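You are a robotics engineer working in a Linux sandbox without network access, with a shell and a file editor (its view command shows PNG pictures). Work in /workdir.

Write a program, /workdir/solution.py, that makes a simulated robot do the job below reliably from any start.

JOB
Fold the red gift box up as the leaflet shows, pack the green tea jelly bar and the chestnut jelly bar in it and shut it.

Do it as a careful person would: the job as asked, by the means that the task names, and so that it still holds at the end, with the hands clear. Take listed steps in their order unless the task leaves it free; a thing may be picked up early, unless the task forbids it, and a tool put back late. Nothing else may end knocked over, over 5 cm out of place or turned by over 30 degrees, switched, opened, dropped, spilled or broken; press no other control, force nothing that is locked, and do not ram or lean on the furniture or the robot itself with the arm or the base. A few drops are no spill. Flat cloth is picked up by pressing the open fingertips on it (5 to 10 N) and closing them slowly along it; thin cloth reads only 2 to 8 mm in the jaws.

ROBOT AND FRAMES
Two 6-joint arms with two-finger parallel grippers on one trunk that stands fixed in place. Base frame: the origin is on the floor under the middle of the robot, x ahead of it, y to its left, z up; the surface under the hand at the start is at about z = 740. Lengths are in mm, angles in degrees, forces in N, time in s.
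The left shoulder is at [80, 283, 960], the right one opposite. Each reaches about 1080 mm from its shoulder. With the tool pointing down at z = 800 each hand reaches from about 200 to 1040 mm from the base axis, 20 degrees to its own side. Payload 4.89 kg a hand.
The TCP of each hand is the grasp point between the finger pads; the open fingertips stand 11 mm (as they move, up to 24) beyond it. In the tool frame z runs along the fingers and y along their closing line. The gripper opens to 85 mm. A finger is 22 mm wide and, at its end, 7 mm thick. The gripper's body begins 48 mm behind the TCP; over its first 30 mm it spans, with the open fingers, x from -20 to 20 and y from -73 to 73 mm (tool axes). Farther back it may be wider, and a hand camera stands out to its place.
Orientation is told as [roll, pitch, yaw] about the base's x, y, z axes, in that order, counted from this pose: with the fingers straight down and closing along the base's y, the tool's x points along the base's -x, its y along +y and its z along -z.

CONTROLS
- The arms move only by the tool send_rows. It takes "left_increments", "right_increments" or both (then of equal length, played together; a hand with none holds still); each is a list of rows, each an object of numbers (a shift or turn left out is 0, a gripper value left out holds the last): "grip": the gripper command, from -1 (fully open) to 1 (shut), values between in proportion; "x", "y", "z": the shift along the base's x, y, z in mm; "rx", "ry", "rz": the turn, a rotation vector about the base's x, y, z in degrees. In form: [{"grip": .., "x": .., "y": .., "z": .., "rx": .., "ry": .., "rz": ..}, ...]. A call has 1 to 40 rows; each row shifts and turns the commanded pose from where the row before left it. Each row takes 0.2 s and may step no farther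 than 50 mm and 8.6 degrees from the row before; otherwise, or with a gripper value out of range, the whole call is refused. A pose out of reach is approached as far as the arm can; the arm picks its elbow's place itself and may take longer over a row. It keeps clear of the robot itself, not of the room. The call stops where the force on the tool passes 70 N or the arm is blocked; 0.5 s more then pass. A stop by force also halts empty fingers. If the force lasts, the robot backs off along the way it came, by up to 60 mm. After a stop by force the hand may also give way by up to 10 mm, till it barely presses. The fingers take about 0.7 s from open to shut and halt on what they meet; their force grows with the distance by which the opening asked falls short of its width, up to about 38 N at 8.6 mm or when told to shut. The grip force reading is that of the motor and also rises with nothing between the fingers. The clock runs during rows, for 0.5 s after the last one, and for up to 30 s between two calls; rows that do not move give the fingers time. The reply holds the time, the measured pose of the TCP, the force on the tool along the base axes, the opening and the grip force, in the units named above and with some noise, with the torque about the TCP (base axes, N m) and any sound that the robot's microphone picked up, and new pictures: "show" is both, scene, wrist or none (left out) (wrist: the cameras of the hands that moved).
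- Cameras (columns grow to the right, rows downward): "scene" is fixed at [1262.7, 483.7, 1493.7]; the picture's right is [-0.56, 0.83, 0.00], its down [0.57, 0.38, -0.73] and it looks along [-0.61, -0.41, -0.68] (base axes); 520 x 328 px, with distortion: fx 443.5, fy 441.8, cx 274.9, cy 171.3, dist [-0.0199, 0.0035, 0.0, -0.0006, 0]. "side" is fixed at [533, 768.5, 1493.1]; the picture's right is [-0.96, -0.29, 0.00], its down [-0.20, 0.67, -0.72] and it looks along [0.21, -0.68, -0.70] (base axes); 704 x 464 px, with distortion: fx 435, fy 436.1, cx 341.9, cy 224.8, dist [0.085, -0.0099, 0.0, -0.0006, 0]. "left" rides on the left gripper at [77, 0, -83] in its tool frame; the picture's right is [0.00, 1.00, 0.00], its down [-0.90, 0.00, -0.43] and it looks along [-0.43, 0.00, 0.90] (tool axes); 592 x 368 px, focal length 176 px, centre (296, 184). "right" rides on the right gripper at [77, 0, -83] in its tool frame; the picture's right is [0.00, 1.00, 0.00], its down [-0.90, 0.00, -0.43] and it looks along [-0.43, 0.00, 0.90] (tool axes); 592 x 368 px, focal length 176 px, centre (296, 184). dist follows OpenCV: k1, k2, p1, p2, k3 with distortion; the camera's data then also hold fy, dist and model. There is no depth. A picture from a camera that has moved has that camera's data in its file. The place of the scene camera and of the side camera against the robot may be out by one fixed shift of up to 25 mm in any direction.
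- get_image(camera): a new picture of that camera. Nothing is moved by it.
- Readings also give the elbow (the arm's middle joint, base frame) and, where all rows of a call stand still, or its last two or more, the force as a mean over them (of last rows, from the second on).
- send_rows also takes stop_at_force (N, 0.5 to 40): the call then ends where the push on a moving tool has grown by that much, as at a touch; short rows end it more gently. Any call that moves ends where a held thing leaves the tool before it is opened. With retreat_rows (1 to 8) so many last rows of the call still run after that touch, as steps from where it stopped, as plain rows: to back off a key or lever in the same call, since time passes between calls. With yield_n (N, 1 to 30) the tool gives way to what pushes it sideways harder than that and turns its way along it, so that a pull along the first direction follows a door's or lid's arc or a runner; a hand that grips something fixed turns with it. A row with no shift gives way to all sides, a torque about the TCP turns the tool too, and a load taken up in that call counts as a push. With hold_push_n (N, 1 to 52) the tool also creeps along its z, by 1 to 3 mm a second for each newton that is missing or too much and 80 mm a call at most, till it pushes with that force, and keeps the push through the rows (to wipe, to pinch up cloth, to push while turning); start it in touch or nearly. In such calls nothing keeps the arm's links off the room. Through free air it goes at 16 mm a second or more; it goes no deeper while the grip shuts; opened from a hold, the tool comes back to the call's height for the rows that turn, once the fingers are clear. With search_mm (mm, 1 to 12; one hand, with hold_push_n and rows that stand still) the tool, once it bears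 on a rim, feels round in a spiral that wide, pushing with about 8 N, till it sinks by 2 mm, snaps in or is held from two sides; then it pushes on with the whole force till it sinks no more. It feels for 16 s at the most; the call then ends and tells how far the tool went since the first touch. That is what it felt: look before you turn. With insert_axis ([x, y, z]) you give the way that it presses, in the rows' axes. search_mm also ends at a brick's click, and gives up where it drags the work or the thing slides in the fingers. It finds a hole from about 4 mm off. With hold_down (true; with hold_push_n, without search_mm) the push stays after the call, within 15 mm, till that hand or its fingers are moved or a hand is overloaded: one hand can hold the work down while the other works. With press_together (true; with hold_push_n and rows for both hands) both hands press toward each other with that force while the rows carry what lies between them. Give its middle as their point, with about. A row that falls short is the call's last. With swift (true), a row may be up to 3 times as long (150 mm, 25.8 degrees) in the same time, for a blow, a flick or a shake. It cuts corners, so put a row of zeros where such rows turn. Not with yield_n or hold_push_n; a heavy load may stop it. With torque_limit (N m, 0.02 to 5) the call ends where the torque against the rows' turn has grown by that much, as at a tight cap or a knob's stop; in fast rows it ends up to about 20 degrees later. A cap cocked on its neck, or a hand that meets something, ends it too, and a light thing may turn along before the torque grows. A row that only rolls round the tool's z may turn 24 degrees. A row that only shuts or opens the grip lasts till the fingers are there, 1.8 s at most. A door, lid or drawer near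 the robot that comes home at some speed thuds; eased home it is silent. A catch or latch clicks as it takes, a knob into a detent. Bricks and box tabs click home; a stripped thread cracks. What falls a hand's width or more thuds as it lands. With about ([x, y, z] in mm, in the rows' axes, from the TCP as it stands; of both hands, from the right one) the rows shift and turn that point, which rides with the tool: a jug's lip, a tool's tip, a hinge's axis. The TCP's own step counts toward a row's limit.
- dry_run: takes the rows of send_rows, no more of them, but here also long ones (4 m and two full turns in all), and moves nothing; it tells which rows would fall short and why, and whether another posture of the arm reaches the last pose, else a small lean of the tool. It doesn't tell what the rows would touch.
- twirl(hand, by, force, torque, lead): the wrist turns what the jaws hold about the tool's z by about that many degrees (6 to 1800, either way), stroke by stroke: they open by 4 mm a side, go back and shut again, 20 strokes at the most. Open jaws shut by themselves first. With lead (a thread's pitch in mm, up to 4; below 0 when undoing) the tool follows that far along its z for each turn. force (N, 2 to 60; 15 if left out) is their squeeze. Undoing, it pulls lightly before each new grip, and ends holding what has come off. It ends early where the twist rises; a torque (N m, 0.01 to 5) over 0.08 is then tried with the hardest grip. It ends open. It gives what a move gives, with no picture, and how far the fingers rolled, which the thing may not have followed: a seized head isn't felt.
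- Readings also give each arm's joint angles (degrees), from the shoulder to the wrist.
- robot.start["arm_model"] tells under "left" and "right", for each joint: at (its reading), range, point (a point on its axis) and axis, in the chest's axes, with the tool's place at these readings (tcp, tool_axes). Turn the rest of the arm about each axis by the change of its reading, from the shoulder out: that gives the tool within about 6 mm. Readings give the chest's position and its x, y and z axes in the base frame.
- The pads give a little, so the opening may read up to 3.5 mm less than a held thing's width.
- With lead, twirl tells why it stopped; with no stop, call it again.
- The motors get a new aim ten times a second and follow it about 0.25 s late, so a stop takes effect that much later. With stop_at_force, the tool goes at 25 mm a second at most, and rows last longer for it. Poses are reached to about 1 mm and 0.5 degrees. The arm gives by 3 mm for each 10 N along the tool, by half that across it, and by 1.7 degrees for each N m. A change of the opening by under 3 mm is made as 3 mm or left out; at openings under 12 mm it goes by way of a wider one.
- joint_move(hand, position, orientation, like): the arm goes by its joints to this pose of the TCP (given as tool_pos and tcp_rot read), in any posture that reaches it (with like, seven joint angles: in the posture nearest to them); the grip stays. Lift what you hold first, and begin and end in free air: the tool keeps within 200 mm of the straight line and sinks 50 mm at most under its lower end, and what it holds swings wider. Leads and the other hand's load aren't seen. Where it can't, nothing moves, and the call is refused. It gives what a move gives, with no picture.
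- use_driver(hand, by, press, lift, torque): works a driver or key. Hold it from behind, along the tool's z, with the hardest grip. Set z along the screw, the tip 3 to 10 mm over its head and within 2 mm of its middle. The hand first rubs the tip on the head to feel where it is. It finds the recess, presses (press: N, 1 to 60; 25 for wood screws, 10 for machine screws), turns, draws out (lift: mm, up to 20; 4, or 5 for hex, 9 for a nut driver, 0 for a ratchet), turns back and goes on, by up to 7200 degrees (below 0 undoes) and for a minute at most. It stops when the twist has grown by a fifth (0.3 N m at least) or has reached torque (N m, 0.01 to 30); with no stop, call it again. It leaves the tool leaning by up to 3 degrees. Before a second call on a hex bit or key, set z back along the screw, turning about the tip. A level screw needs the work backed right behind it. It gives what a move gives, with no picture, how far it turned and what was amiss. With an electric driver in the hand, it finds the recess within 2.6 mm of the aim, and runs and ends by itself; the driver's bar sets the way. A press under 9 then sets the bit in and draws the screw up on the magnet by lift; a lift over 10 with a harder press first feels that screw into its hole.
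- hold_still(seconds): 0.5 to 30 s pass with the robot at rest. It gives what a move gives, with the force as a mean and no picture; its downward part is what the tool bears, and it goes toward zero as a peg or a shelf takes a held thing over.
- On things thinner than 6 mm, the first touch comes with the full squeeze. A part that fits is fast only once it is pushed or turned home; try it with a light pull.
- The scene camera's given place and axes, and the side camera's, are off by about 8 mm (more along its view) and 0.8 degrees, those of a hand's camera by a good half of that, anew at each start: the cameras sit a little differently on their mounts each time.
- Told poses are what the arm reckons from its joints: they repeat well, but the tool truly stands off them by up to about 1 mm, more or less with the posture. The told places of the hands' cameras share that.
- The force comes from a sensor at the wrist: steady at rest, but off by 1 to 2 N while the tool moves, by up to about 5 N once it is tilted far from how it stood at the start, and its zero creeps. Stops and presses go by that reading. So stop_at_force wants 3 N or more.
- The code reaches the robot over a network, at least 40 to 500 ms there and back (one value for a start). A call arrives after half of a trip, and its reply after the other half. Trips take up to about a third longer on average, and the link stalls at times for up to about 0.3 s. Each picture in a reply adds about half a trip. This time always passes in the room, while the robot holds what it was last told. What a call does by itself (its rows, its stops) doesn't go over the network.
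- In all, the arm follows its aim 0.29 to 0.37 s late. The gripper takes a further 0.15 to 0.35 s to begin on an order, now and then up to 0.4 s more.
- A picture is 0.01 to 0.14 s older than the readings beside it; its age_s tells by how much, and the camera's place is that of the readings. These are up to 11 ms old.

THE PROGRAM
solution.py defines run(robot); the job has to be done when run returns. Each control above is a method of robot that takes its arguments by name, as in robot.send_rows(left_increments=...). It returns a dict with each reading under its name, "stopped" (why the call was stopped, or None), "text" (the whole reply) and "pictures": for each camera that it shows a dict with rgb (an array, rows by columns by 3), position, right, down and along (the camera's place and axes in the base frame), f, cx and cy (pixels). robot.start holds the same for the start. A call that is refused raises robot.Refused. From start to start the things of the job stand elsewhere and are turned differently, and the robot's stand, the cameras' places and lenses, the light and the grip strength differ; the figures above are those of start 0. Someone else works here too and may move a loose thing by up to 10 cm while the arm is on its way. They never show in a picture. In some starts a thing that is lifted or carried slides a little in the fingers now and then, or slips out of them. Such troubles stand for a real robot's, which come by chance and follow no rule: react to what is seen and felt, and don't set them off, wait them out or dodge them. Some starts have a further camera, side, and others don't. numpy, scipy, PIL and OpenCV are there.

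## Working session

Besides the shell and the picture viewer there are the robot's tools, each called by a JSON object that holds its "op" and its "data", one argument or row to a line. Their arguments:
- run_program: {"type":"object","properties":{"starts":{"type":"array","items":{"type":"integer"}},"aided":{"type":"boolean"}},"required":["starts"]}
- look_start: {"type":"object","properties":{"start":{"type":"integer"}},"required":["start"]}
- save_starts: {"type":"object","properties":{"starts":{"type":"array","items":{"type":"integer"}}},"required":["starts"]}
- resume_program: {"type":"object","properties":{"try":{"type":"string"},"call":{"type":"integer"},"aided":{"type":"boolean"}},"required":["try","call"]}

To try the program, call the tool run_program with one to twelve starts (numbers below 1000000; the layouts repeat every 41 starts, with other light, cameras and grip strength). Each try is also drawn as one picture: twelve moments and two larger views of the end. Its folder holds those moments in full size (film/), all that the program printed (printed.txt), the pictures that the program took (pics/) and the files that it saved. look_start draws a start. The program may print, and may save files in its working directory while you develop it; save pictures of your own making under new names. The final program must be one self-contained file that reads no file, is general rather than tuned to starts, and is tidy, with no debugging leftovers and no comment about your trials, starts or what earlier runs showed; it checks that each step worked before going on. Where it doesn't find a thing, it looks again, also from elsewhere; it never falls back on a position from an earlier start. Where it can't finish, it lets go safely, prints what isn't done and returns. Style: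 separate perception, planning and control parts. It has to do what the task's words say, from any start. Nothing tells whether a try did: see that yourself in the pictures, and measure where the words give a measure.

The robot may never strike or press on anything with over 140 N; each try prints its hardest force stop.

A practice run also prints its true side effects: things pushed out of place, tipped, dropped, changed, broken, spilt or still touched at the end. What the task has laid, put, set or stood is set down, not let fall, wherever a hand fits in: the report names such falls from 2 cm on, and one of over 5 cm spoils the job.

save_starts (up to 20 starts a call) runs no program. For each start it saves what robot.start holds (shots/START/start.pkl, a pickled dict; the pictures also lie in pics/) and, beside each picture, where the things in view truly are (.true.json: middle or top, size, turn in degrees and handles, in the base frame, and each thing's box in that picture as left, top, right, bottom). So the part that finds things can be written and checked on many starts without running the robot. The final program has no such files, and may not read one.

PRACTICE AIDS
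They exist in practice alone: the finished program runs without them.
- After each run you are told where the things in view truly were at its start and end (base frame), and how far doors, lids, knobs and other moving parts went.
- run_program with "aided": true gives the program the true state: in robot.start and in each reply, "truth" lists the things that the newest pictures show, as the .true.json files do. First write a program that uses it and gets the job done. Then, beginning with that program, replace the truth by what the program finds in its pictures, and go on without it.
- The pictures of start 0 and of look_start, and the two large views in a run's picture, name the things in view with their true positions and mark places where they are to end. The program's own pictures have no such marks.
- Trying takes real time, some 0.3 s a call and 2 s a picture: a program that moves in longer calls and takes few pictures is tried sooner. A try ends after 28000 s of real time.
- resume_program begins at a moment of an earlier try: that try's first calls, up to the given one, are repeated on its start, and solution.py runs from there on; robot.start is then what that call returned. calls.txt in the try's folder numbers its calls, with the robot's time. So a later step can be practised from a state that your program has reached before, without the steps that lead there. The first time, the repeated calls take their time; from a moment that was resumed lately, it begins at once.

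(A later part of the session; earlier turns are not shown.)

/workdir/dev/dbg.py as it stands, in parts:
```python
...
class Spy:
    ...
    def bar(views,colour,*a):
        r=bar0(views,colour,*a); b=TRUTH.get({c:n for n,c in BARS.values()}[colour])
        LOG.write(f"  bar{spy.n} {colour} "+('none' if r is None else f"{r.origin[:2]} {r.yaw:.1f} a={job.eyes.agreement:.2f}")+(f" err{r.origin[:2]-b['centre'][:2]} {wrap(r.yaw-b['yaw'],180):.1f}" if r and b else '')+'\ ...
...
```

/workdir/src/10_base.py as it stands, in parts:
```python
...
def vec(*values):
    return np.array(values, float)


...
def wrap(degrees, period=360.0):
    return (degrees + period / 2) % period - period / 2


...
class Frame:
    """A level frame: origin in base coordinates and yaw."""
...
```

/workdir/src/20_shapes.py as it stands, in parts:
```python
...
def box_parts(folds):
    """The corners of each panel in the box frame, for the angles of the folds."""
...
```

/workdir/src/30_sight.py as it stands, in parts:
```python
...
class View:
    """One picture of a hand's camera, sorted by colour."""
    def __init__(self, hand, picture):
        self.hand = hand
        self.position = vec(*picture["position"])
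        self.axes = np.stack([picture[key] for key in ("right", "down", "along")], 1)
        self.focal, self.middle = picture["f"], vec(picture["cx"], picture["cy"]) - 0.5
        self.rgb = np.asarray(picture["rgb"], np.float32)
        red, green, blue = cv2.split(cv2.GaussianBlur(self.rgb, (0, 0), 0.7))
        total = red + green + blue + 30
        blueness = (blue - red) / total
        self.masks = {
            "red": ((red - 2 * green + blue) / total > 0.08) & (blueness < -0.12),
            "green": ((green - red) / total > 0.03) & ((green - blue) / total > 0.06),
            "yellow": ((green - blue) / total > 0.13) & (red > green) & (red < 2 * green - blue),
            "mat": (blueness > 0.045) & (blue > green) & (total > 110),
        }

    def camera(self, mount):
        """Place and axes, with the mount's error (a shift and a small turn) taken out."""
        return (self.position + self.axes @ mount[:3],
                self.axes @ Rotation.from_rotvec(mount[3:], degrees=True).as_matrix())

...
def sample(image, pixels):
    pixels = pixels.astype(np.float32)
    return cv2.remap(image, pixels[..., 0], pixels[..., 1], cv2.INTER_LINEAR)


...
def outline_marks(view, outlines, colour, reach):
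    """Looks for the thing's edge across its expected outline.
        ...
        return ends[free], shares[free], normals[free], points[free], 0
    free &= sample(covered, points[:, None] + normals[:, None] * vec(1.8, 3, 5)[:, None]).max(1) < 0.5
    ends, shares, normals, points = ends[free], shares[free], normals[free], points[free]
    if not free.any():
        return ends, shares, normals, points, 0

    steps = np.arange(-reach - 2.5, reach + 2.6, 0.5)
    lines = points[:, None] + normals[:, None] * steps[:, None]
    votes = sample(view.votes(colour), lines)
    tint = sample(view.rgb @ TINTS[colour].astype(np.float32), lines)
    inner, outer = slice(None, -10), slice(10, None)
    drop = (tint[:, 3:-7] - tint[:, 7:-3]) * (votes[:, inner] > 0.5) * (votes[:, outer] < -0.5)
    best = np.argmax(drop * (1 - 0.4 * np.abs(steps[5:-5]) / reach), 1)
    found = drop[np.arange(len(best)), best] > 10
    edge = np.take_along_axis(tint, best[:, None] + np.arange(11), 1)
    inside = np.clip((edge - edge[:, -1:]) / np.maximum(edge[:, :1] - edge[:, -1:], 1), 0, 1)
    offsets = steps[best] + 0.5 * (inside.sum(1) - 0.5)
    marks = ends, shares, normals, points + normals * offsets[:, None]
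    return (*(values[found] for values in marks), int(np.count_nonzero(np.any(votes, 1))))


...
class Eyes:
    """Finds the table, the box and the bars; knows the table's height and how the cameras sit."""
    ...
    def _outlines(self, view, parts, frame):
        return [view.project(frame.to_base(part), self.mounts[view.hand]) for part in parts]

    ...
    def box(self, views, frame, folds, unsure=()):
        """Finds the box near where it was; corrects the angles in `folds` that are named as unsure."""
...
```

```bash
cd /workdir; cat dev/t_perc.py; cat dev/70_tray_aided_v2.py | sed -n 1,140p; nproc; free -g
```

```text
import sys,pickle,glob,time
exec(''.join(open(f'/workdir/src/{n}').read() for n in ('10_base.py','20_shapes.py','30_sight.py')))
np.set_printoptions(suppress=True,precision=1,linewidth=200)
def views(run):
    V=[];T={}
    for f in sorted(glob.glob(f'/workdir/runs/{run}/v*.pkl')):
        d=pickle.load(open(f,'rb')); T=d['truth']; V+=[View(k,p) for k,p in d['pictures'].items()]
    return V,T
def draw(eyes,v,parts,frame,colour='red',k=2):
    im=cv2.resize(v.rgb.astype('u1'),None,fx=k,fy=k,interpolation=cv2.INTER_CUBIC)
    o=eyes._outlines(v,parts,frame)
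    for q in o: cv2.polylines(im,[cv2.convexHull(np.round(((q+.5)*k-.5)*16).astype('i4'))],True,(255,255,255),1,cv2.LINE_AA,4)
    for p in outline_marks(v,o,colour,3)[3]: cv2.circle(im,tuple(np.round((p+.5)*k-.5).astype(int).tolist()),1,(0,0,0),-1)
    return im
if __name__=='__main__':
  RES=[]
  for s in (1,13,16,20,23,24,25,31,34,35):
    V,T=views(f'037_start{s}'); e=Eyes(740.); t0=time.time()
    f=e.search(V[:4],box_parts({}),'red',(700,0),330,np.arange(0,360,4)); t1=time.time()
    g=e.calibrate(V,f); b=T['red gift box']
    print(s,f.origin,f.yaw,'->',g.origin-vec(*b['centre'][:2],740),round(wrap(g.yaw-b['yaw']),1),e.mounts['left'],e.mounts['right'],round(t1-t0,1),round(time.time()-t1,1),end=' ')
    e.height=740.; g=e.calibrate(V,g,True); print(g.origin[:2]-b['centre'][:2],end=' ')
    for side,(n,c) in BARS.items():
        r=e.bar(V[:4],c,(720,-side*280),330); print(r and (r.origin[:2]-T[n]['centre'][:2],round(wrap(2*(r.yaw-T[n]['yaw']))/2,1),round(e.agreement,2)),end=' ')
    print()
    for v in V[4:]:
        parts=box_parts({}); o=e._outlines(v,parts,g); ends,sh,nr,pts,_=outline_marks(v,o,'red',4)
        C=np.concatenate(parts); X=C[ends[:,0]]*(1-sh)+C[ends[:,1]]*sh
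        pos,ax=v.camera(e.mounts[v.hand]); ray=np.c_[(pts-v.middle)/v.focal,np.ones(len(pts))]@ax.T
        RES.append(g.from_base(pos+ray*((740+X[:,2:]-pos[2])/ray[:,2:])))
  P=np.concatenate(RES); k=3; im=np.full((480*k,170*k,3),255,'u1')
  px=lambda p:np.c_[np.abs(p[:,0])*k,(295-p[:,1])*k]
  for q in box_parts({}):
      q=q[:len(q)//2].copy(); q[:,0]=np.maximum(q[:,0],0); cv2.polylines(im,[np.round(px(q)*16).astype('i4')],True,(255,0,0),1,cv2.LINE_AA,4)
  for p,q in zip(px(P).round().astype(int),P):
      if 0<=p[1]<480*k and p[0]<170*k: im[p[1],p[0]]=(0,0,255) if q[0]>0 else (0,150,0)
  cv2.imwrite('/workdir/dev/m1.png',np.hstack([im[:240*k],im[240*k:]])[...,::-1])


TIP = vec(0, 0, tip_length(0))          # middle of the shut fingertips, tool frame


def tool_axes(camera, up=UP):
    """Tool axes with the fingers against `up` and the camera toward `camera`."""
    z = -np.asarray(up, float) / np.linalg.norm(up)
    x = camera - z * (camera @ z)
    x = x / np.linalg.norm(x)
    return np.stack([x, np.cross(z, x), z], 1)


def outward(side, lean=0.0):
    """Tool axes, box frame: fingers down, camera and lean toward one side of the box."""
    return tool_axes(vec(side, 0, 0), vec(side * sin(lean), 0, cos(lean)))


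class Folder:
    def __init__(self, hands, box):
        self.hands, self.box = hands, box

    def hold(self, side, x, y, lean, newtons=24):
        """lean: which way the hand leans, as the level part of a unit vector."""
        hand, axes = HAND[side], tool_axes(vec(side, 0, 0), vec(*lean, 1))
        self.hands.move(hand, [self.box.pose((x, y, z), axes, TIP) + (0,) for z in (110, 14)])
        if not self.hands.touch(hand, vec(0, 0, -18), 4):
            raise Failed("no touch")
        self.hands.press(hand, newtons)

    def let_go(self, side, x=230, y=0):
        hand = HAND[side]
        here, axes = self.hands.aim[hand]
        self.hands.move(hand, [(here + (0, 0, 115), axes),
                               self.box.pose((side * x, y, 130), outward(side), TIP) + (0,)], settle=True)

    def flick(self, hand, axes, lead, edge, out, depth, top=40):
        hands, box = self.hands, self.box
        at = lambda p: box.pose(p, axes, lead)
        where = lambda: box.from_base(hands.point(hand, lead))
        arc = lambda a: depth * ((cos(a) - 1) * out + sin(a) * UP)
        hands.move(hand, [at(edge + 5 * out + z * UP) + (0,) for z in (100, 7)], settle=True)
        hands.move(hand, [at(edge + 5 * out - 4 * UP)], step=2.0, stop_at_force=3)
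        table = where()[2]
        met = edge + table * UP
        hands.move(hand, [at(met + 5 * out - 2 * UP)])
        for _ in range(4):
            hands.move(hand, [at(met - 3 * out - 2 * UP)], step=3, rest=1)
            force = hands.force(hand) @ box.axes @ out
            print('flick', table.round(1), where() - edge, force.round(1))
            if force > 7:
                break
            met = met - 2.5 * out
        met = met + out * ((where() - met) @ out + 0.6)
        hands.move(hand, [at(met - 3 * out + arc(a)) for a in (0, 3, 9, *np.linspace(16, top, int(top / 8) - 1))])
        print('   top', hands.force(hand), where() - met - arc(top))
        show(hands, 'top')
        hands.move(hand, [at(met + 8 * out + arc(top)[2] * UP), at(met + 8 * out + 6 * UP)], settle=True)
        return met

    def raise_panel(self, side, edge, out, depth, peak, camera=None, top=40):
        hand = HAND[side]
        camera = out if camera is None else camera
        axes, lead = tool_axes(camera), TIP - vec(11, 0, 0) * (camera @ out)
        met = self.flick(hand, axes, lead, edge, out, depth, top)
        arc = lambda a, r: (r * cos(a) - depth) * out + r * sin(a) * UP
        path = [met + 4 * out + UP, met - 1.8 * out + UP]
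        path += [met + arc(a, depth - 2.0) - 6 * UP for a in (12, 17, 23, 30, 37, 45)]
        path += [met + arc(60, depth - 8) - 3 * UP, met + arc(75, depth - 11)]
        path += [met + arc(a, depth - 8) + UP for a in np.arange(90, peak, 15)] + [met + arc(peak, depth - 7) + UP] * 2
        self.hands.move(hand, [self.box.pose(p, axes, lead) for p in path])
        print('peak', self.hands.force(hand))
        show(self.hands, 'peak')
        path = [met + arc(a, depth - 7) + 2 * UP for a in np.arange(peak - 20, 80, -20)] + [met + arc(80, depth - 7) + 20 * UP + 20 * out]
        self.hands.move(hand, [self.box.pose(p, axes, lead) for p in path])
        show(self.hands, 'rest')

    def fold_side(self, side, peak=180):
        self.raise_panel(side, vec(side * 143, 0, 0), vec(side, 0, 0), 52, peak)

    def fold_ear(self, side, end, peak=125, stand=83):
        """end: -1 front, 1 back."""
        up, inward = vec(side * cos(stand), 0, sin(stand)), vec(-side * sin(stand), 0, cos(stand))
        hinge, away = vec(side * 91, end * 62.25, 0.75), vec(0, end, 0)

        def jaws(beyond, inside, height, gap, twist):
            camera = -away * cos(twist) - inward * sin(twist)
            return self.box.pose(hinge + height * up + beyond * away + inside * inward, tool_axes(camera, up), TIP) + (gap,)

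        def fork(angle, height=28, gap=5):
            return jaws(42 * cos(angle), 42 * sin(angle), height, gap, angle)

        def tongs(beyond, gap, height=26):
            return jaws(beyond, max(0, gap / 2 - 6), height, gap, 180)
        hand = HAND[side]
        self.hands.move(hand, [jaws(33, -17, 85, 54, 0), jaws(33, -17, 28, 54, 0), jaws(34, -14, 28, 34, 0), jaws(37, -8, 28, 18, 0),
                               jaws(40, -3, 28, 5, 0), fork(0)] + [fork(a) for a in [*np.arange(0, peak, 8), peak]])
        self.hands.move(hand, [fork(a) for a in np.arange(peak, 70, -8)] + [fork(70, 28, 20), fork(70, 80, 20), tongs(47, 42, 80)])
        show(self.hands, 'forked')
        self.hands.move(hand, [tongs(47, 42), tongs(20, 42), tongs(0, 42), tongs(-12, 34), tongs(-24, 28),
                               tongs(-28, 24), tongs(-28, 16), tongs(-28, 10)], rest=3)
        print('ear', self.hands.force(hand), self.hands.gap(hand))
        show(self.hands, 'peak')
        self.hands.move(hand, [tongs(-28, 18), tongs(-28, 26), tongs(-28, 34), tongs(-20, 42), tongs(0, 42), tongs(18, 42), tongs(18, 42, 85)])

    def front_point(self, wall, inner, r):
        """A point r down the inner wall, for angles of the front wall and the inner wall to the table."""
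        ray = lambda a: vec(0, -cos(a), sin(a))
        return vec(0, -64.5, 0.75) + 52 * ray(wall) + 5 * ray(wall + 15) + r * ray(inner)

    def raise_front(self, side=1, gap=46):
        hands, box, hand = self.hands, self.box, HAND[side]
        front = vec(0, -1, 0)
        axes = tool_axes(front)
        met = self.flick(hand, axes, TIP - (11, 0, 0), vec(0, -172, 0), front, 53, 50)
        # the corner of the finger that stays on the inner wall
        corner = vec(-11, -side * (gap / 2 + 3.5), tip_length(gap))
        at = lambda y, z, axes=axes: box.pose((side * 29, y, z), axes, corner) + (gap,)
        arc = lambda a, r, sink: at(met[1] + 53 - r * cos(a), r * sin(a) - sink)
        hands.move(hand, [at(met[1] - 6, 8), at(met[1] - 6, 3), at(met[1] + 1, 3)] + [arc(a, 51, 6) for a in (12, 17, 23, 30, 37, 45)]
                   + [arc(60, 44, 3), arc(75, 39, 0), arc(88, 38, 0)])
        show(hands, 'up')
        for w in (27, 60, 75, 90):
            hands.move(hand, [at(*self.front_point(v, v + 83, 36)[1:]) for v in np.arange(w, w - 33 if w < 70 else w - 1, -11)[::-1] if v > 10], step=12)
            print(w, hands.force(hand), end=' ')
            show(hands, 'up')
        hands.move(hand, [at(-25, 62), at(-25, 62, tool_axes(vec(side, 0, 0)))])
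        show(hands, 'spun')

    def roll_front(self, side=1, x=40):
        hands, box, hand = self.hands, self.box, HAND[side]
        axes = tool_axes(vec(side, 0, 0))
        at = lambda outer, inner, z: box.pose((side * x, (outer + inner) / 2, z), axes, vec(0, 0, tip_length(inner - outer))) + (inner - outer,)
        for p in ((-73, -28, 52), (-65.5, -27, 45), (-65.5, -35, 35)):
            hands.move(hand, [at(*p)], step=6, rest=1)
            print(p, hands.force(hand), hands.gap(hand), end=' ')
            show(hands, 'roll')
        other, leaning = HAND[-side], outward(-side, 14)
        hands.move(other, [(hands.aim[other][0] + 95 * UP, hands.aim[other][1]), box.pose((-side * 50, 20, 110), leaning, TIP)], settle=True)
        for p in ((-65.5, -44, 28), (-65.5, -52, 23), (-65.5, -58, 21)):
2
               total        used        free      shared  buff/cache   available
Mem:               3           0           3           0           0           3
Swap:              0           0           0
```

```bash
cd /workdir; python3 - <<'E'
import cv2,numpy as np
p='runs/046_start23/pics/'
ims=[cv2.imread(p+n+'.png') for n in ('320_left','324_left','277_right','313_left')]
cv2.imwrite('dev/m1.png',np.vstack([np.hstack(ims[:2]),np.hstack(ims[2:])]))
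E
```

```text
(no output)
```

View /workdir/dev/m1.png

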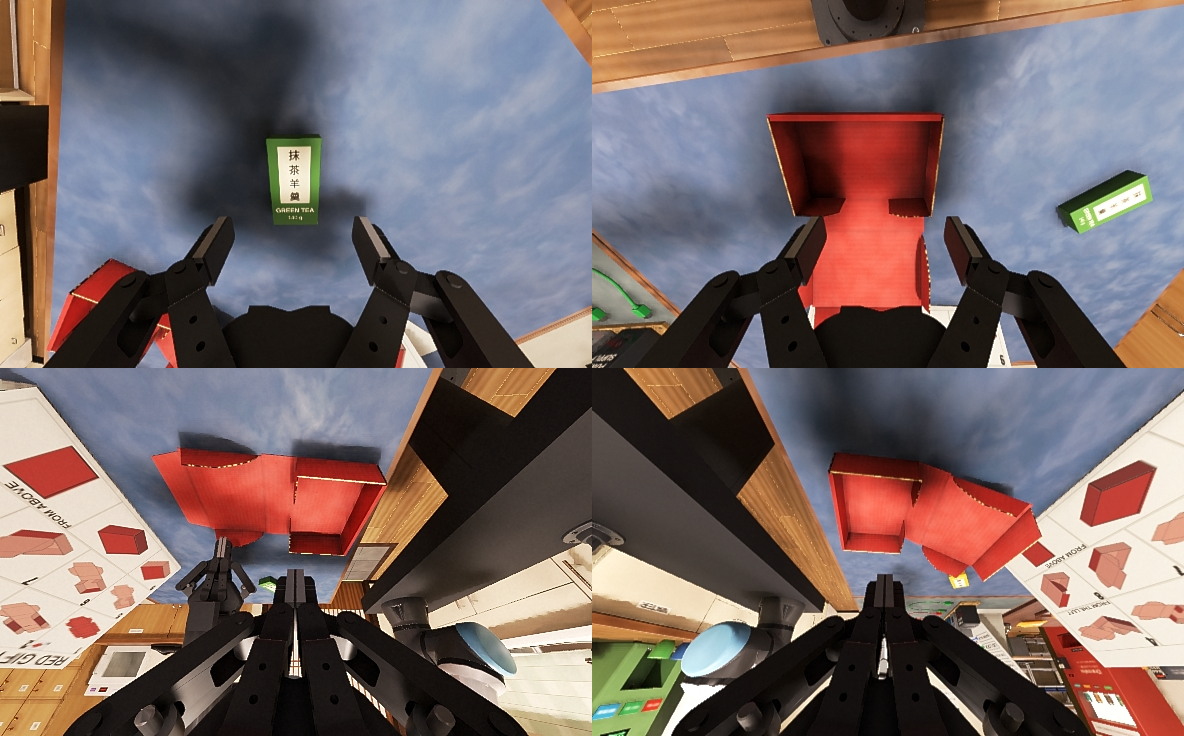

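```bash
cd /workdir; cat > dev/t_mask.py <<'E'
import sys,json
exec(''.join(open(f'/workdir/src/{n}').read() for n in ('10_base.py','20_shapes.py','30_sight.py')))
def load(path):
    j=json.load(open(path+'.json')); j['rgb']=cv2.imread(path+'.png')[...,::-1].copy()
    return j
def masks(v):
    m=np.zeros(v.rgb.shape,'u1')+60
    for k,c in (('mat',(0,0,255)),('red',(255,0,0)),('green',(0,255,0)),('yellow',(255,255,0))): m[v.masks[k]]=c
    if 'shade' in v.masks: m[v.masks['shade']&~v.masks['mat']]=(0,120,160)
    return m
if __name__=='__main__':
    rows=[]
    for p in sys.argv[1:]:
        j=load(p); v=View(p.split('_')[-1],j); rows.append(np.hstack([v.rgb.astype('u1'),masks(v)]))
    cv2.imwrite('/workdir/dev/m1.png',np.vstack(rows)[...,::-1])
E
cat runs/046_start23/pics/320_left.json; echo; python3 - <<'E'
import cv2,numpy as np
im=cv2.GaussianBlur(cv2.imread('/workdir/runs/046_start23/pics/320_left.png')[...,::-1].astype('f4'),(0,0),1.5)
for n,(x,y) in dict(sh1=(260,190),sh2=(328,200),sh3=(295,232),sh4=(290,125),sh5=(250,80),mat=(450,150),g1=(296,340),g2=(180,300),g3=(210,250),g4=(380,250),g5=(440,300),g6=(100,340)).items(): print(n,im[y,x].round())
E
python3 dev/t_mask.py runs/046_start23/pics/320_left runs/046_start23/pics/277_right
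```

```text
{"position": [495.2, 421.7, 922.3], "right": [0.8418, 0.5398, -0.0024], "down": [0.4885, -0.7599, 0.4288], "along": [0.2297, -0.3622, -0.9034], "f": 176.1, "cx": 296.0, "cy": 184.0, "age_s": 0.023}
sh1 [35. 36. 40.]
sh2 [58. 59. 65.]
sh3 [57. 59. 68.]
sh4 [46. 46. 50.]
sh5 [43. 44. 49.]
mat [135. 151. 180.]
g1 [26. 21. 17.]
g2 [29. 24. 19.]
g3 [30. 26. 24.]
g4 [150. 131. 120.]
g5 [35. 30. 28.]
g6 [27. 22. 17.]
```

View /workdir/dev/m1.png

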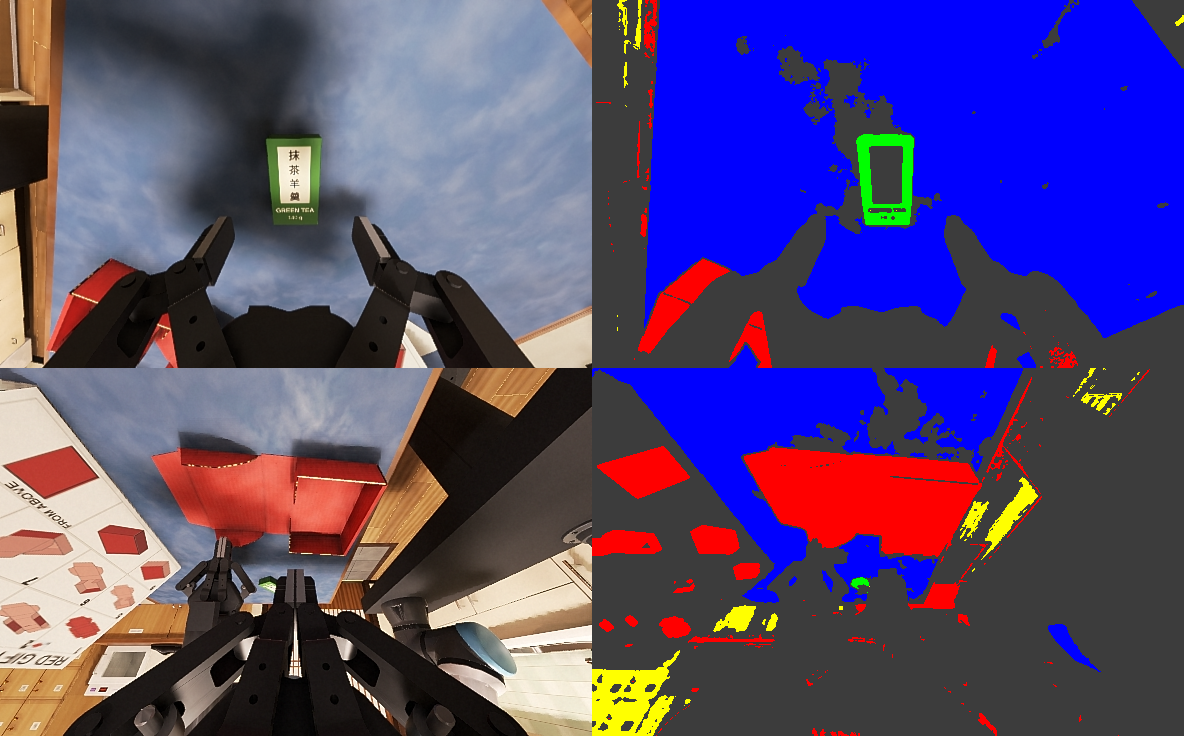

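```bash
cd /workdir; ls shots | tr '\n' ' '; ls shots/1 shots/1/pics; python3 - <<'E'
import cv2,numpy as np,glob
np.set_printoptions(suppress=True,precision=3,linewidth=200)
for s in sorted(glob.glob('/workdir/shots/*'),key=lambda p:int(p.split('/')[-1])):
    out=s.split('/')[-1]+' '
    for h in ('left','right'):
        im=cv2.imread(f'{s}/pics/000_{h}.png')[...,::-1].astype('f4')
        g=np.median(im[325:365,260:330].reshape(-1,3),0)
        b=cv2.GaussianBlur(im,(0,0),1); t=b.sum(2)+30; bl=(b[...,2]-b[...,0])/t
        m=(bl>0.03)&(t>150)
        out+=f" | {g} {(g[2]-g[0])/(g.sum()+30):.3f} mat {np.median(im[m],0)} {np.median(bl[m]):.3f}"
    print(out)
E
```

```text
0 1 10 11 12 13 14 15 16 17 18 19 2 20 21 22 23 24 25 26 27 28 29 3 30 31 32 33 34 35 36 37 38 39 4 5 6 7 8 9 shots/1:
pics
start.pkl

shots/1/pics:
000_left.json
000_left.png
000_left.true.json
000_right.json
000_right.png
000_right.true.json
000_scene.json
000_scene.png
000_scene.true.json
000_side.json
000_side.png
000_side.true.json
0  | [28. 22. 18.] -0.102 mat [151. 159. 181.] 0.056 | [30. 24. 20.] -0.096 mat [136. 147. 174.] 0.074
1  | [31. 27. 25.] -0.053 mat [133. 151. 194.] 0.112 | [27. 22. 19.] -0.082 mat [124. 135. 170.] 0.092
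2  | [28. 24. 20.] -0.078 mat [138. 153. 180.] 0.082 | [30. 27. 24.] -0.054 mat [133. 155. 191.] 0.110
3  | [26. 21. 16.] -0.108 mat [129. 134. 161.] 0.068 | [225. 186. 118.] -0.191 mat [106. 112. 136.] 0.079
4  | [30. 25. 23.] -0.065 mat [133. 152. 181.] 0.091 | [39. 34. 28.] -0.084 mat [162. 181. 213.] 0.081
5  | [30. 24. 20.] -0.096 mat [145. 159. 182.] 0.068 | [33. 28. 22.] -0.097 mat [157. 172. 193.] 0.061
6  | [31. 23. 18.] -0.127 mat [145. 152. 169.] 0.046 | [33. 27. 22.] -0.098 mat [148. 160. 184.] 0.065
7  | [39. 33. 28.] -0.085 mat [167. 180. 208.] 0.069 | [32. 27. 23.] -0.080 mat [140. 156. 182.] 0.080
8  | [37. 31. 26.] -0.089 mat [161. 176. 200.] 0.063 | [32. 29. 27.] -0.042 mat [143. 168. 207.] 0.111
9  | [31. 27. 22.] -0.082 mat [157. 173. 193.] 0.063 | [39. 33. 26.] -0.102 mat [173. 190. 211.] 0.060
10  | [26. 22. 19.] -0.072 mat [149. 159. 182.] 0.064 | [34.5 29.  24. ] -0.089 mat [168. 180. 206.] 0.065
11  | [26. 22. 18.] -0.083 mat [135. 150. 166.] 0.064 | [34. 29. 24.] -0.085 mat [151. 169. 192.] 0.073
12  | [29. 23. 20.] -0.088 mat [144. 161. 192.] 0.087 | [24. 21. 18.] -0.065 mat [117. 131. 169.] 0.111
13  | [27. 22. 17.] -0.104 mat [132. 142. 165.] 0.063 | [33. 26. 21.] -0.109 mat [143. 147. 174.] 0.055
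14  | [185. 128. 106.] -0.176 mat [123. 130. 151.] 0.059 | [26. 23. 19.] -0.071 mat [121. 138. 168.] 0.101
15  | [29. 22. 19.] -0.100 mat [113. 118. 143.] 0.068 | [27. 21. 18.] -0.094 mat [116. 123. 151.] 0.081
16  | [34. 28. 22.] -0.105 mat [155. 166. 183.] 0.051 | [195. 126. 100.] -0.211 mat [120. 135. 163.] 0.089
17  | [24. 19. 17.] -0.078 mat [132. 142. 164.] 0.064 | [96.  63.5 28.5] -0.310 mat [132. 137. 161.] 0.058
18  | [28. 25. 21.] -0.067 mat [133. 152. 180.] 0.087 | [25. 21. 17.] -0.086 mat [117. 131. 156.] 0.082
19  | [32. 24. 19.] -0.124 mat [161. 165. 187.] 0.046 | [33. 27. 22.] -0.098 mat [141. 151. 180.] 0.073
20  | [105.  70.  66.] -0.144 mat [143. 169. 204.] 0.111 | [28. 26. 22.] -0.057 mat [129. 157. 187.] 0.113
21  | [35. 28. 23.] -0.103 mat [172. 178. 202.] 0.048 | [28. 21. 15.] -0.138 mat [136. 139. 158.] 0.047
22  | [27. 23. 18.] -0.092 mat [136. 146. 170.] 0.068 | [28. 22. 18.] -0.102 mat [131. 136. 162.] 0.061
23  | [26. 20. 16.] -0.109 mat [132. 143. 171.] 0.073 | [24. 19. 15.] -0.102 mat [119. 127. 151.] 0.067
24  | [25. 19. 16.] -0.100 mat [131. 136. 169.] 0.077 | [24. 20. 18.] -0.065 mat [103. 116. 154.] 0.123
25  | [30. 24. 20.] -0.096 mat [156. 161. 179.] 0.039 | [30. 24. 19.] -0.107 mat [129. 135. 160.] 0.065
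26  | [34. 28. 22.] -0.105 mat [161. 170. 192.] 0.051 | [27. 23. 19.] -0.081 mat [122. 135. 161.] 0.081
27  | [30. 25. 20.] -0.095 mat [158. 167. 189.] 0.057 | [28. 24. 20.] -0.078 mat [132. 150. 182.] 0.097
28  | [21. 18. 13.] -0.098 mat [116. 125. 144.] 0.062 | [26. 21. 16.] -0.108 mat [120. 131. 151.] 0.067
29  | [27. 22. 20.] -0.071 mat [132. 149. 182.] 0.102 | [32. 28. 26.] -0.052 mat [129. 146. 194.] 0.128
30  | [30. 25. 21.] -0.085 mat [137. 150. 173.] 0.072 | [31. 27. 23.] -0.072 mat [137. 153. 185.] 0.092
31  | [30. 26. 24.] -0.055 mat [156. 179. 212.] 0.096 | [32. 27. 23.] -0.080 mat [146. 160. 191.] 0.081
32  | [37. 30. 24.] -0.107 mat [166. 174. 195.] 0.051 | [36. 28. 22.] -0.121 mat [157. 161. 185.] 0.052
33  | [231. 220. 205.] -0.038 mat [144. 167. 195.] 0.096 | [30. 26. 22.] -0.074 mat [125. 146. 175.] 0.098
34  | [25. 23. 21.] -0.040 mat [138. 163. 204.] 0.122 | [29. 24. 20.] -0.087 mat [133. 147. 183.] 0.100
35  | [31. 26. 22.] -0.083 mat [154. 169. 197.] 0.077 | [28. 26. 22.] -0.057 mat [126. 149. 186.] 0.117
36  | [108.  87.  65.] -0.148 mat [126. 139. 171.] 0.092 | [27. 23. 20.] -0.070 mat [124. 140. 179.] 0.109
37  | [33. 25. 20.] -0.120 mat [140. 142. 170.] 0.054 | [38. 30. 22.] -0.133 mat [134. 141. 167.] 0.067
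38  | [41. 32. 26.] -0.116 mat [155. 158. 185.] 0.054 | [25. 19. 15.] -0.112 mat [118. 122. 144.] 0.060
39  | [34. 31. 25.] -0.075 mat [163. 185. 210.] 0.074 | [35. 30. 24.] -0.092 mat [162. 176. 197.] 0.062
```

```bash
cd /workdir; python3 - <<'E'
import cv2,numpy as np
ims=[cv2.imread(f'shots/{s}/pics/000_{h}.png') for s,h in ((3,'right'),(14,'left'),(17,'right'),(33,'left'))]
cv2.imwrite('dev/m1.png',np.vstack([np.hstack(ims[:2]),np.hstack(ims[2:])]))
import pickle
for s,h in ((3,'right'),(14,'left'),(17,'right'),(33,'left')):
    d=pickle.load(open(f'shots/{s}/start.pkl','rb')); p=d['pictures'][h]; print(d[h+'_finger_gap'],d[h+'_tool_pos'],d[h+'_tcp_rot'],p['position'],p['f'],p['rgb'].shape,p['cx'],p['cy'],p['along'])
E
```

```text
85.1 [571.7, -357.1, 1001.6] [0.0, 0.0, 0.0] [ 495.7 -357.5 1085.9] 176.1 (368, 592, 3) 296.0 184.0 [ 4.305e-01 -5.000e-04 -9.026e-01]
85.3 [504.2, 245.7, 1049.5] [0.0, 0.0, 0.0] [ 427.3  244.8 1133.2] 176.1 (368, 592, 3) 296.0 184.0 [ 0.429  -0.0015 -0.9033]
85.2 [717.4, -298.3, 989.0] [0.0, 0.0, 0.0] [ 639.8 -298.9 1073.5] 176.1 (368, 592, 3) 296.0 184.0 [ 4.305e-01  5.000e-04 -9.026e-01]
85.2 [629.3, 314.0, 1041.6] [0.0, -0.1, 0.0] [ 553.1  314.1 1124.9] 176.1 (368, 592, 3) 296.0 184.0 [ 0.4328  0.0012 -0.9015]
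```

View /workdir/dev/m1.png

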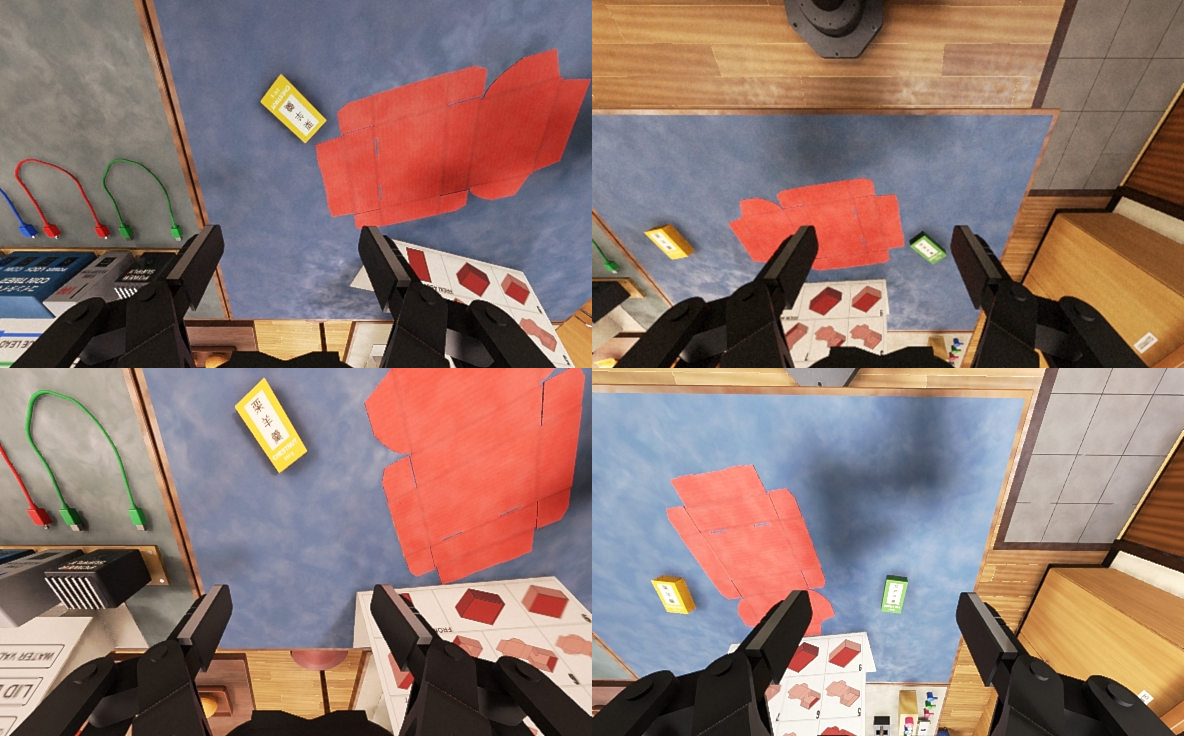

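```bash
cd /workdir; cp -r src dev/src_046; python3 - <<'E'
import re
p='src/30_sight.py'; s=open(p).read()
old=s[s.index("        blueness = (blue - red) / total\n"):s.index("    def camera(self, mount):")]
new='''        blueness = (blue - red) / total
        bluish = blueness[(blueness > 0.01) & (total > 250)]
        blueness -= (np.median(bluish) if len(bluish) > 2000 else 0.08) - 0.1       # takes the colour cast out
        self.masks = {
            "red": ((red - 2 * green + blue) / total > 0.08) & (blueness < -0.12),
            "green": ((green - red) / total > 0.03) & ((green - blue) / total > 0.06),
            "yellow": ((green - blue) / total > 0.13) & (red > green) & (red < 2 * green - blue),
            "mat": (blueness > 0.045) & (blue > green) & (total > 90),
            "hand": (blueness < 0.005) & (total < 230),
        }

'''
s=s.replace(old,new)
s=s.replace('''    votes = sample(view.votes(colour), lines)
''','''    shown = view.masks[colour].astype(np.float32)
    votes = sample(shown - (1 - shown) * ~view.masks["hand"], lines)
''')
s=s.replace("int(np.count_nonzero(np.any(votes, 1)))","int(np.count_nonzero(np.all(votes[:, (0, -1)], 1)))")
open(p,'w').write(s)
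E
cat > dev/t_looks.py <<'E'
import sys,pickle,glob,time
SRC=sys.argv[1]
exec(''.join(open(f'/workdir/{SRC}/{n}').read() for n in ('10_base.py','20_shapes.py','30_sight.py')))
np.set_printoptions(suppress=True,precision=1,linewidth=200)
SH={'left front ear':'LF','right front ear':'RF','left back ear':'LB','right back ear':'RB','left side':'LS','right side':'RS','front wall':'FW','wall top':'WT','inner wall':'IW','back wall':'BW','lid':'LID','flap':'FL','left wing':'LW','right wing':'RW'}
def draw(eyes,v,parts,frame,colour='red',k=2):
    im=cv2.resize(v.rgb.astype('u1'),None,fx=k,fy=k,interpolation=cv2.INTER_CUBIC)
    o=eyes._outlines(v,parts,frame)
    for q in o: cv2.polylines(im,[cv2.convexHull(np.round(((q+.5)*k-.5)*16).astype('i4'))],True,(255,255,255),1,cv2.LINE_AA,4)
    for p in outline_marks(v,o,colour,3)[3]: cv2.circle(im,tuple(np.round((p+.5)*k-.5).astype(int).tolist()),1,(0,255,0),-1)
    return im
for f in sys.argv[2:]:
    d=pickle.load(open(f,'rb')); e=Eyes(d['height']); e.mounts=d['mounts']; V=[View(k,p) for k,p in d['pics'].items()]
    folds=dict(d['folds']); T=d['truth']; t=time.time()
    r=e.box(V,Frame(*d['frame']),folds,d['unsure']); b=T.get('red gift box')
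    print(f.split('runs/')[1][:-4],len(V),'none %.2f'%e.agreement if r is None else f"a={e.agreement:.2f} err{r.origin[:2]-b['centre'][:2]} {wrap(r.yaw-b['yaw']):.1f}",' '.join(f"{SH[k]}={folds.get(k,0):.0f}"+(f"/{T[k]['now']:.0f}" if k in T else '') for k in d['unsure']),'%.1fs'%(time.time()-t))
    if len(sys.argv)==3 and r: cv2.imwrite('/workdir/dev/m1.png',np.vstack([draw(e,v,box_parts(folds),r,k=3)[100:750,300:1476] for v in V])[...,::-1])
E
L="$(ls runs/046_start23/look*.pkl | sed -n '2,38p' | awk 'NR%2==0') $(ls runs/046_start25/look*.pkl | awk 'NR%2==0')"
python3 dev/t_looks.py dev/src_046 $L > /tmp/a.txt & python3 dev/t_looks.py src $L > /tmp/b.txt; wait; paste <(cut -c1-78 /tmp/a.txt | awk '{printf "%-78s\n",$0}') <(cut -d' ' -f3- /tmp/b.txt)
```

```text
046_start23/look028 2 a=0.93 err[-0.6 -0.1] 0.1  0.2s                         	a=1.00 err[-0.6 -0.1] 0.1  0.1s
046_start23/look039 2 a=0.89 err[-0.6  0.3] 0.0  0.1s                         	a=1.00 err[-0.6  0.3] -0.0  0.1s
046_start23/look047 1 a=0.72 err[-0.9  0.2] -0.1  0.1s                        	a=0.97 err[-1.2  0.2] -0.1  0.1s
046_start23/look060 1 a=0.74 err[-1.6 -0.5] 0.2  0.1s                         	a=0.97 err[-1.7 -0.5] 0.2  0.1s
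046_start23/look075 2 a=0.55 err[-0.8  0.5] -0.0 RS=38/84 RF=0/-33 RB=-10/-36 	a=0.86 err[-1.   0.4] -0.0 RS=63/84 RF=-29/-33 RB=-20/-36 0.3s
046_start23/look083 1 a=0.54 err[-0.6 -0.8] -0.1  0.3s                        	a=0.96 err[-0.9 -0.6] -0.1  0.1s
046_start23/look094 1 a=0.65 err[-0.2 -0.2] 0.7  0.3s                         	a=0.97 err[-0.4 -0.3] 0.7  0.1s
046_start23/look107 2 a=0.67 err[-0.8  0.5] 0.6 RB=91/91 RF=90/91 RS=85/83 0.7	a=0.97 err[-1.1  0.3] 0.6 RB=91/91 RF=90/91 RS=85/83 0.3s
046_start23/look117 1 a=0.62 err[-1. -1.] 0.9  0.3s                           	a=0.98 err[-1.1 -0.8] 0.9  0.1s
046_start23/look173 1 a=0.79 err[-0.9 -0.9] 0.8  0.1s                         	a=0.95 err[-0.8 -0.7] 0.7  0.1s
046_start23/look193 2 a=0.78 err[-0.3 -0.4] -0.3 FW=88/90 WT=71/87 IW=40/92 LS	a=0.99 err[-0.2 -0.3] -0.3 FW=88/90 WT=71/87 IW=40/92 LS=90/89 RS=91/89 0.3s
046_start23/look203 1 a=0.70 err[-0.2  0.6] -0.2  0.3s                        	a=1.00 err[-0.2  0.6] -0.2  0.1s
046_start23/look216 1 a=0.72 err[-0.3 -0.7] 0.2  0.1s                         	a=0.98 err[-0.  -0.5] 0.2  0.1s
046_start23/look233 2 a=0.59 err[-0.1 -0.3] 0.3 RW=62/87 0.5s                 	a=0.99 err[-0.  -0.2] 0.2 RW=90/87 0.2s
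046_start23/look241 1 a=0.48 err[-0.2 -1.2] 0.3  0.2s                         	a=0.95 err[ 0.4 -0.8] 0.2  0.1s
046_start23/look256 1 a=0.54 err[-1.4 -0.8] 0.2  0.2s                         	a=0.92 err[-0.9 -0.6] 0.2  0.1s
046_start23/look270 2 a=0.66 err[-1.  -1.1] 0.5 BW=26/27 LID=0/-1 0.5s        	a=0.97 err[-1.2 -0.5] 0.3 BW=25/27 LID=1/-1 0.2s
046_start23/look280 1 a=0.54 err[-0.3 -0. ] 0.5  0.3s                         	a=0.72 err[ 0.5 -0.1] 0.3  0.1s
046_start25/look040 2 a=0.72 err[-0.1  0.9] 0.1  0.1s                         	a=1.00 err[-0.5  0.8] 0.2  0.2s
046_start25/look051 2 a=0.77 err[-0.3  1.8] 0.3  0.1s                         	a=1.00 err[-0.1  1.8] 0.3  0.1s
046_start25/look062 2 a=0.77 err[-0.8  1.1] 0.2  0.1s                         	a=1.00 err[-0.6  1.2] 0.3  0.2s
046_start25/look073 2 a=0.77 err[-0.1  1.2] 0.1  0.1s                         	a=1.00 err[-0.1  1.2] 0.1  0.2s
046_start25/look084 2 a=0.80 err[-0.   0.5] -0.3  0.1s                        	a=1.00 err[-0.6  0.5] -0.3  0.1s
046_start25/look094 1 a=0.76 err[-0.5  1.4] -0.5  0.1s                        	a=0.87 err[-0.8  1.3] -0.5  0.1s
046_start25/look107 1 a=0.71 err[0.4 1.1] -0.3  0.1s                          	a=0.95 err[0.5 1.2] -0.3  0.1s
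046_start25/look124 2 a=0.56 err[0.3 0.6] -0.2 RS=49/84 RF=-1/-31 RB=-10/-31 0	a=0.84 err[0.3 0.3] -0.2 RS=60/84 RF=-25/-31 RB=-22/-31 0.3s
046_start25/look132 1 a=0.64 err[-0.7  0.6] -0.3  0.2s                        	a=0.91 err[-0.8  0.3] -0.3  0.1s
046_start25/look143 1 a=0.69 err[ 0.5 -0.2] 0.7  0.2s                         	a=0.90 err[0.5 0.4] 0.5  0.1s
046_start25/look157 2 a=0.79 err[0.2 0.4] -0.3 RB=90/88 RF=50/60 RS=82/80 0.2s	a=0.97 err[0.3 0.3] -0.3 RB=90/88 RF=51/60 RS=87/80 0.2s
046_start25/look165 1 a=0.79 err[ 0.9 -0. ] -0.1  0.1s                        	a=0.97 err[1.2 0.3] -0.1  0.1s
046_start25/look174 1 a=0.64 err[0.8 1.4] 0.5  0.2s                           	a=0.90 err[1.1 0.5] 0.7  0.1s
046_start25/look184 2 a=0.76 err[0.1 0.8] 0.5 RB=92/87 RF=71/77 RS=68/61 0.2s 	a=0.97 err[0.3 0.3] 0.5 RB=92/87 RF=71/77 RS=69/61 0.2s
```

```bash
cd /workdir; python3 - <<'E'
import sys,pickle,glob
sys.argv=['x']
exec(open('dev/t_mask.py').read().split("if __name__")[0])
np.set_printoptions(suppress=True,precision=1,linewidth=200)
d=pickle.load(open('runs/046_start23/look273.pkl','rb')); e=Eyes(d['height']); e.mounts=d['mounts']
for n in ('320_left','334_left','348_left'):
    v=View('left',load('runs/046_start23/pics/'+n)); r=e.bar([v],'green',vec(536,356,740),130); print(r and (r.origin,r.yaw),e.agreement)
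E
grep bar runs/046_start25/log.txt | head -20; grep -v '^[0-9]' runs/046_start25/log.txt | sed -n 1,200p | grep -A30 '== 4' | cut -c1-200
```

```text
(array([535.9, 356.7, 740.2]), -146.8227438013876) 0.8
(array([535.9, 356.7, 740.2]), -146.78228788266824) 0.8
(array([535.8, 356.8, 740.2]), -146.8421682052941) 0.8
== 0 find the box and the bars after call 0 t=0
  bar17 green [896.6 218.6] -32.4 a=0.98 err[-0.4  0.6] -0.4
  bar17 yellow [ 660.3 -279. ] -93.5 a=0.57 err[0.3 1. ] -0.5
  bar20 green [898.4 219.6] -32.1 a=0.55 err[1.4 1.6] -0.1
  bar30 yellow [ 659.2 -277.9] -92.7 a=0.53 err[-0.8  2.1] 0.3
  bar40 green [863.6 329.5] -90.3 a=0.96 err[0.6 1.5] 0.7
  bar40 yellow [ 663.3 -373.4] -89.5 a=0.59 err[1.3 1.6] 0.5
  bar51 green [863.4 329.8] -90.4 a=0.92 err[0.4 1.8] 0.6
  bar51 yellow [ 663.2 -373.4] -89.6 a=0.57 err[1.2 1.6] 0.4
  bar62 green [863.7 329.7] -90.0 a=0.97 err[0.7 1.7] 1.0
  bar62 yellow [ 663.4 -373.5] -89.5 a=0.61 err[1.4 1.5] 0.5
  bar73 green [863.7 329.5] -90.3 a=0.96 err[0.7 1.5] 0.7
  bar73 yellow [ 663.4 -373.5] -89.4 a=0.62 err[1.4 1.5] 0.6
  bar84 green [862.9 329.5] -90.6 a=0.93 err[-0.1  1.5] 0.4
  bar84 yellow [ 663.2 -373.8] -89.7 a=0.57 err[1.2 1.2] 0.3
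== 4 fold the left ears in after call 124 t=234.7
  look127 [666.   40.6] -89.3 a=0.62 err[-0.   0.6] -0.3 
  look132 [666.3  40.6] -89.3 a=0.64 err[-0.7  0.6] -0.3 
  look140 [672.5  40.5] -93.7 a=0.69 err[0.5 0.5] 0.3 LB=92/89 LF=90/87 LS=81/82
  look140 [672.4  40.5] -93.7 a=0.68 err[0.4 0.5] 0.3 LB=81/89 LF=81/87 LS=84/82
== 5 fold the right ears in after call 140 t=288.8
  look143 [672.5  39.8] -93.3 a=0.69 err[ 0.5 -0.2] 0.7 
  look148 [672.7  39.8] -93.3 a=0.66 err[-0.3 -0.2] 0.7 
  look157 [688.2  43.3] -81.3 a=0.80 err[0.2 0.3] -0.3 RB=92/88 RF=60/60 RS=84/80
  look157 [688.2  43.4] -81.3 a=0.79 err[0.2 0.4] -0.3 RB=90/88 RF=50/60 RS=82/80
  look160 [688.7  42.9] -81.0 a=0.83 err[ 0.7 -0.1] -0.0 
  look165 [688.9  43. ] -81.1 a=0.79 err[ 0.9 -0. ] -0.1 
  look171 [699.4  46. ] -72.5 a=0.75 err[0.4 1. ] 0.5 RB=92/87 RF=70/77 RS=69/61
  look171 [699.4  46. ] -72.5 a=0.75 err[0.4 1. ] 0.5 RB=92/87 RF=60/77 RS=70/61
  look174 [699.8  46.4] -72.5 a=0.64 err[0.8 1.4] 0.5 
  look179 [700.2  46.1] -72.5 a=0.58 err[1.2 1.1] 0.5 
  look184 [700.1  45.8] -72.5 a=0.76 err[0.1 0.8] 0.5 RB=92/87 RF=70/77 RS=69/61
  look184 [700.1  45.8] -72.5 a=0.76 err[0.1 0.8] 0.5 RB=92/87 RF=71/77 RS=68/61
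FAILED it did not work in several tries
```

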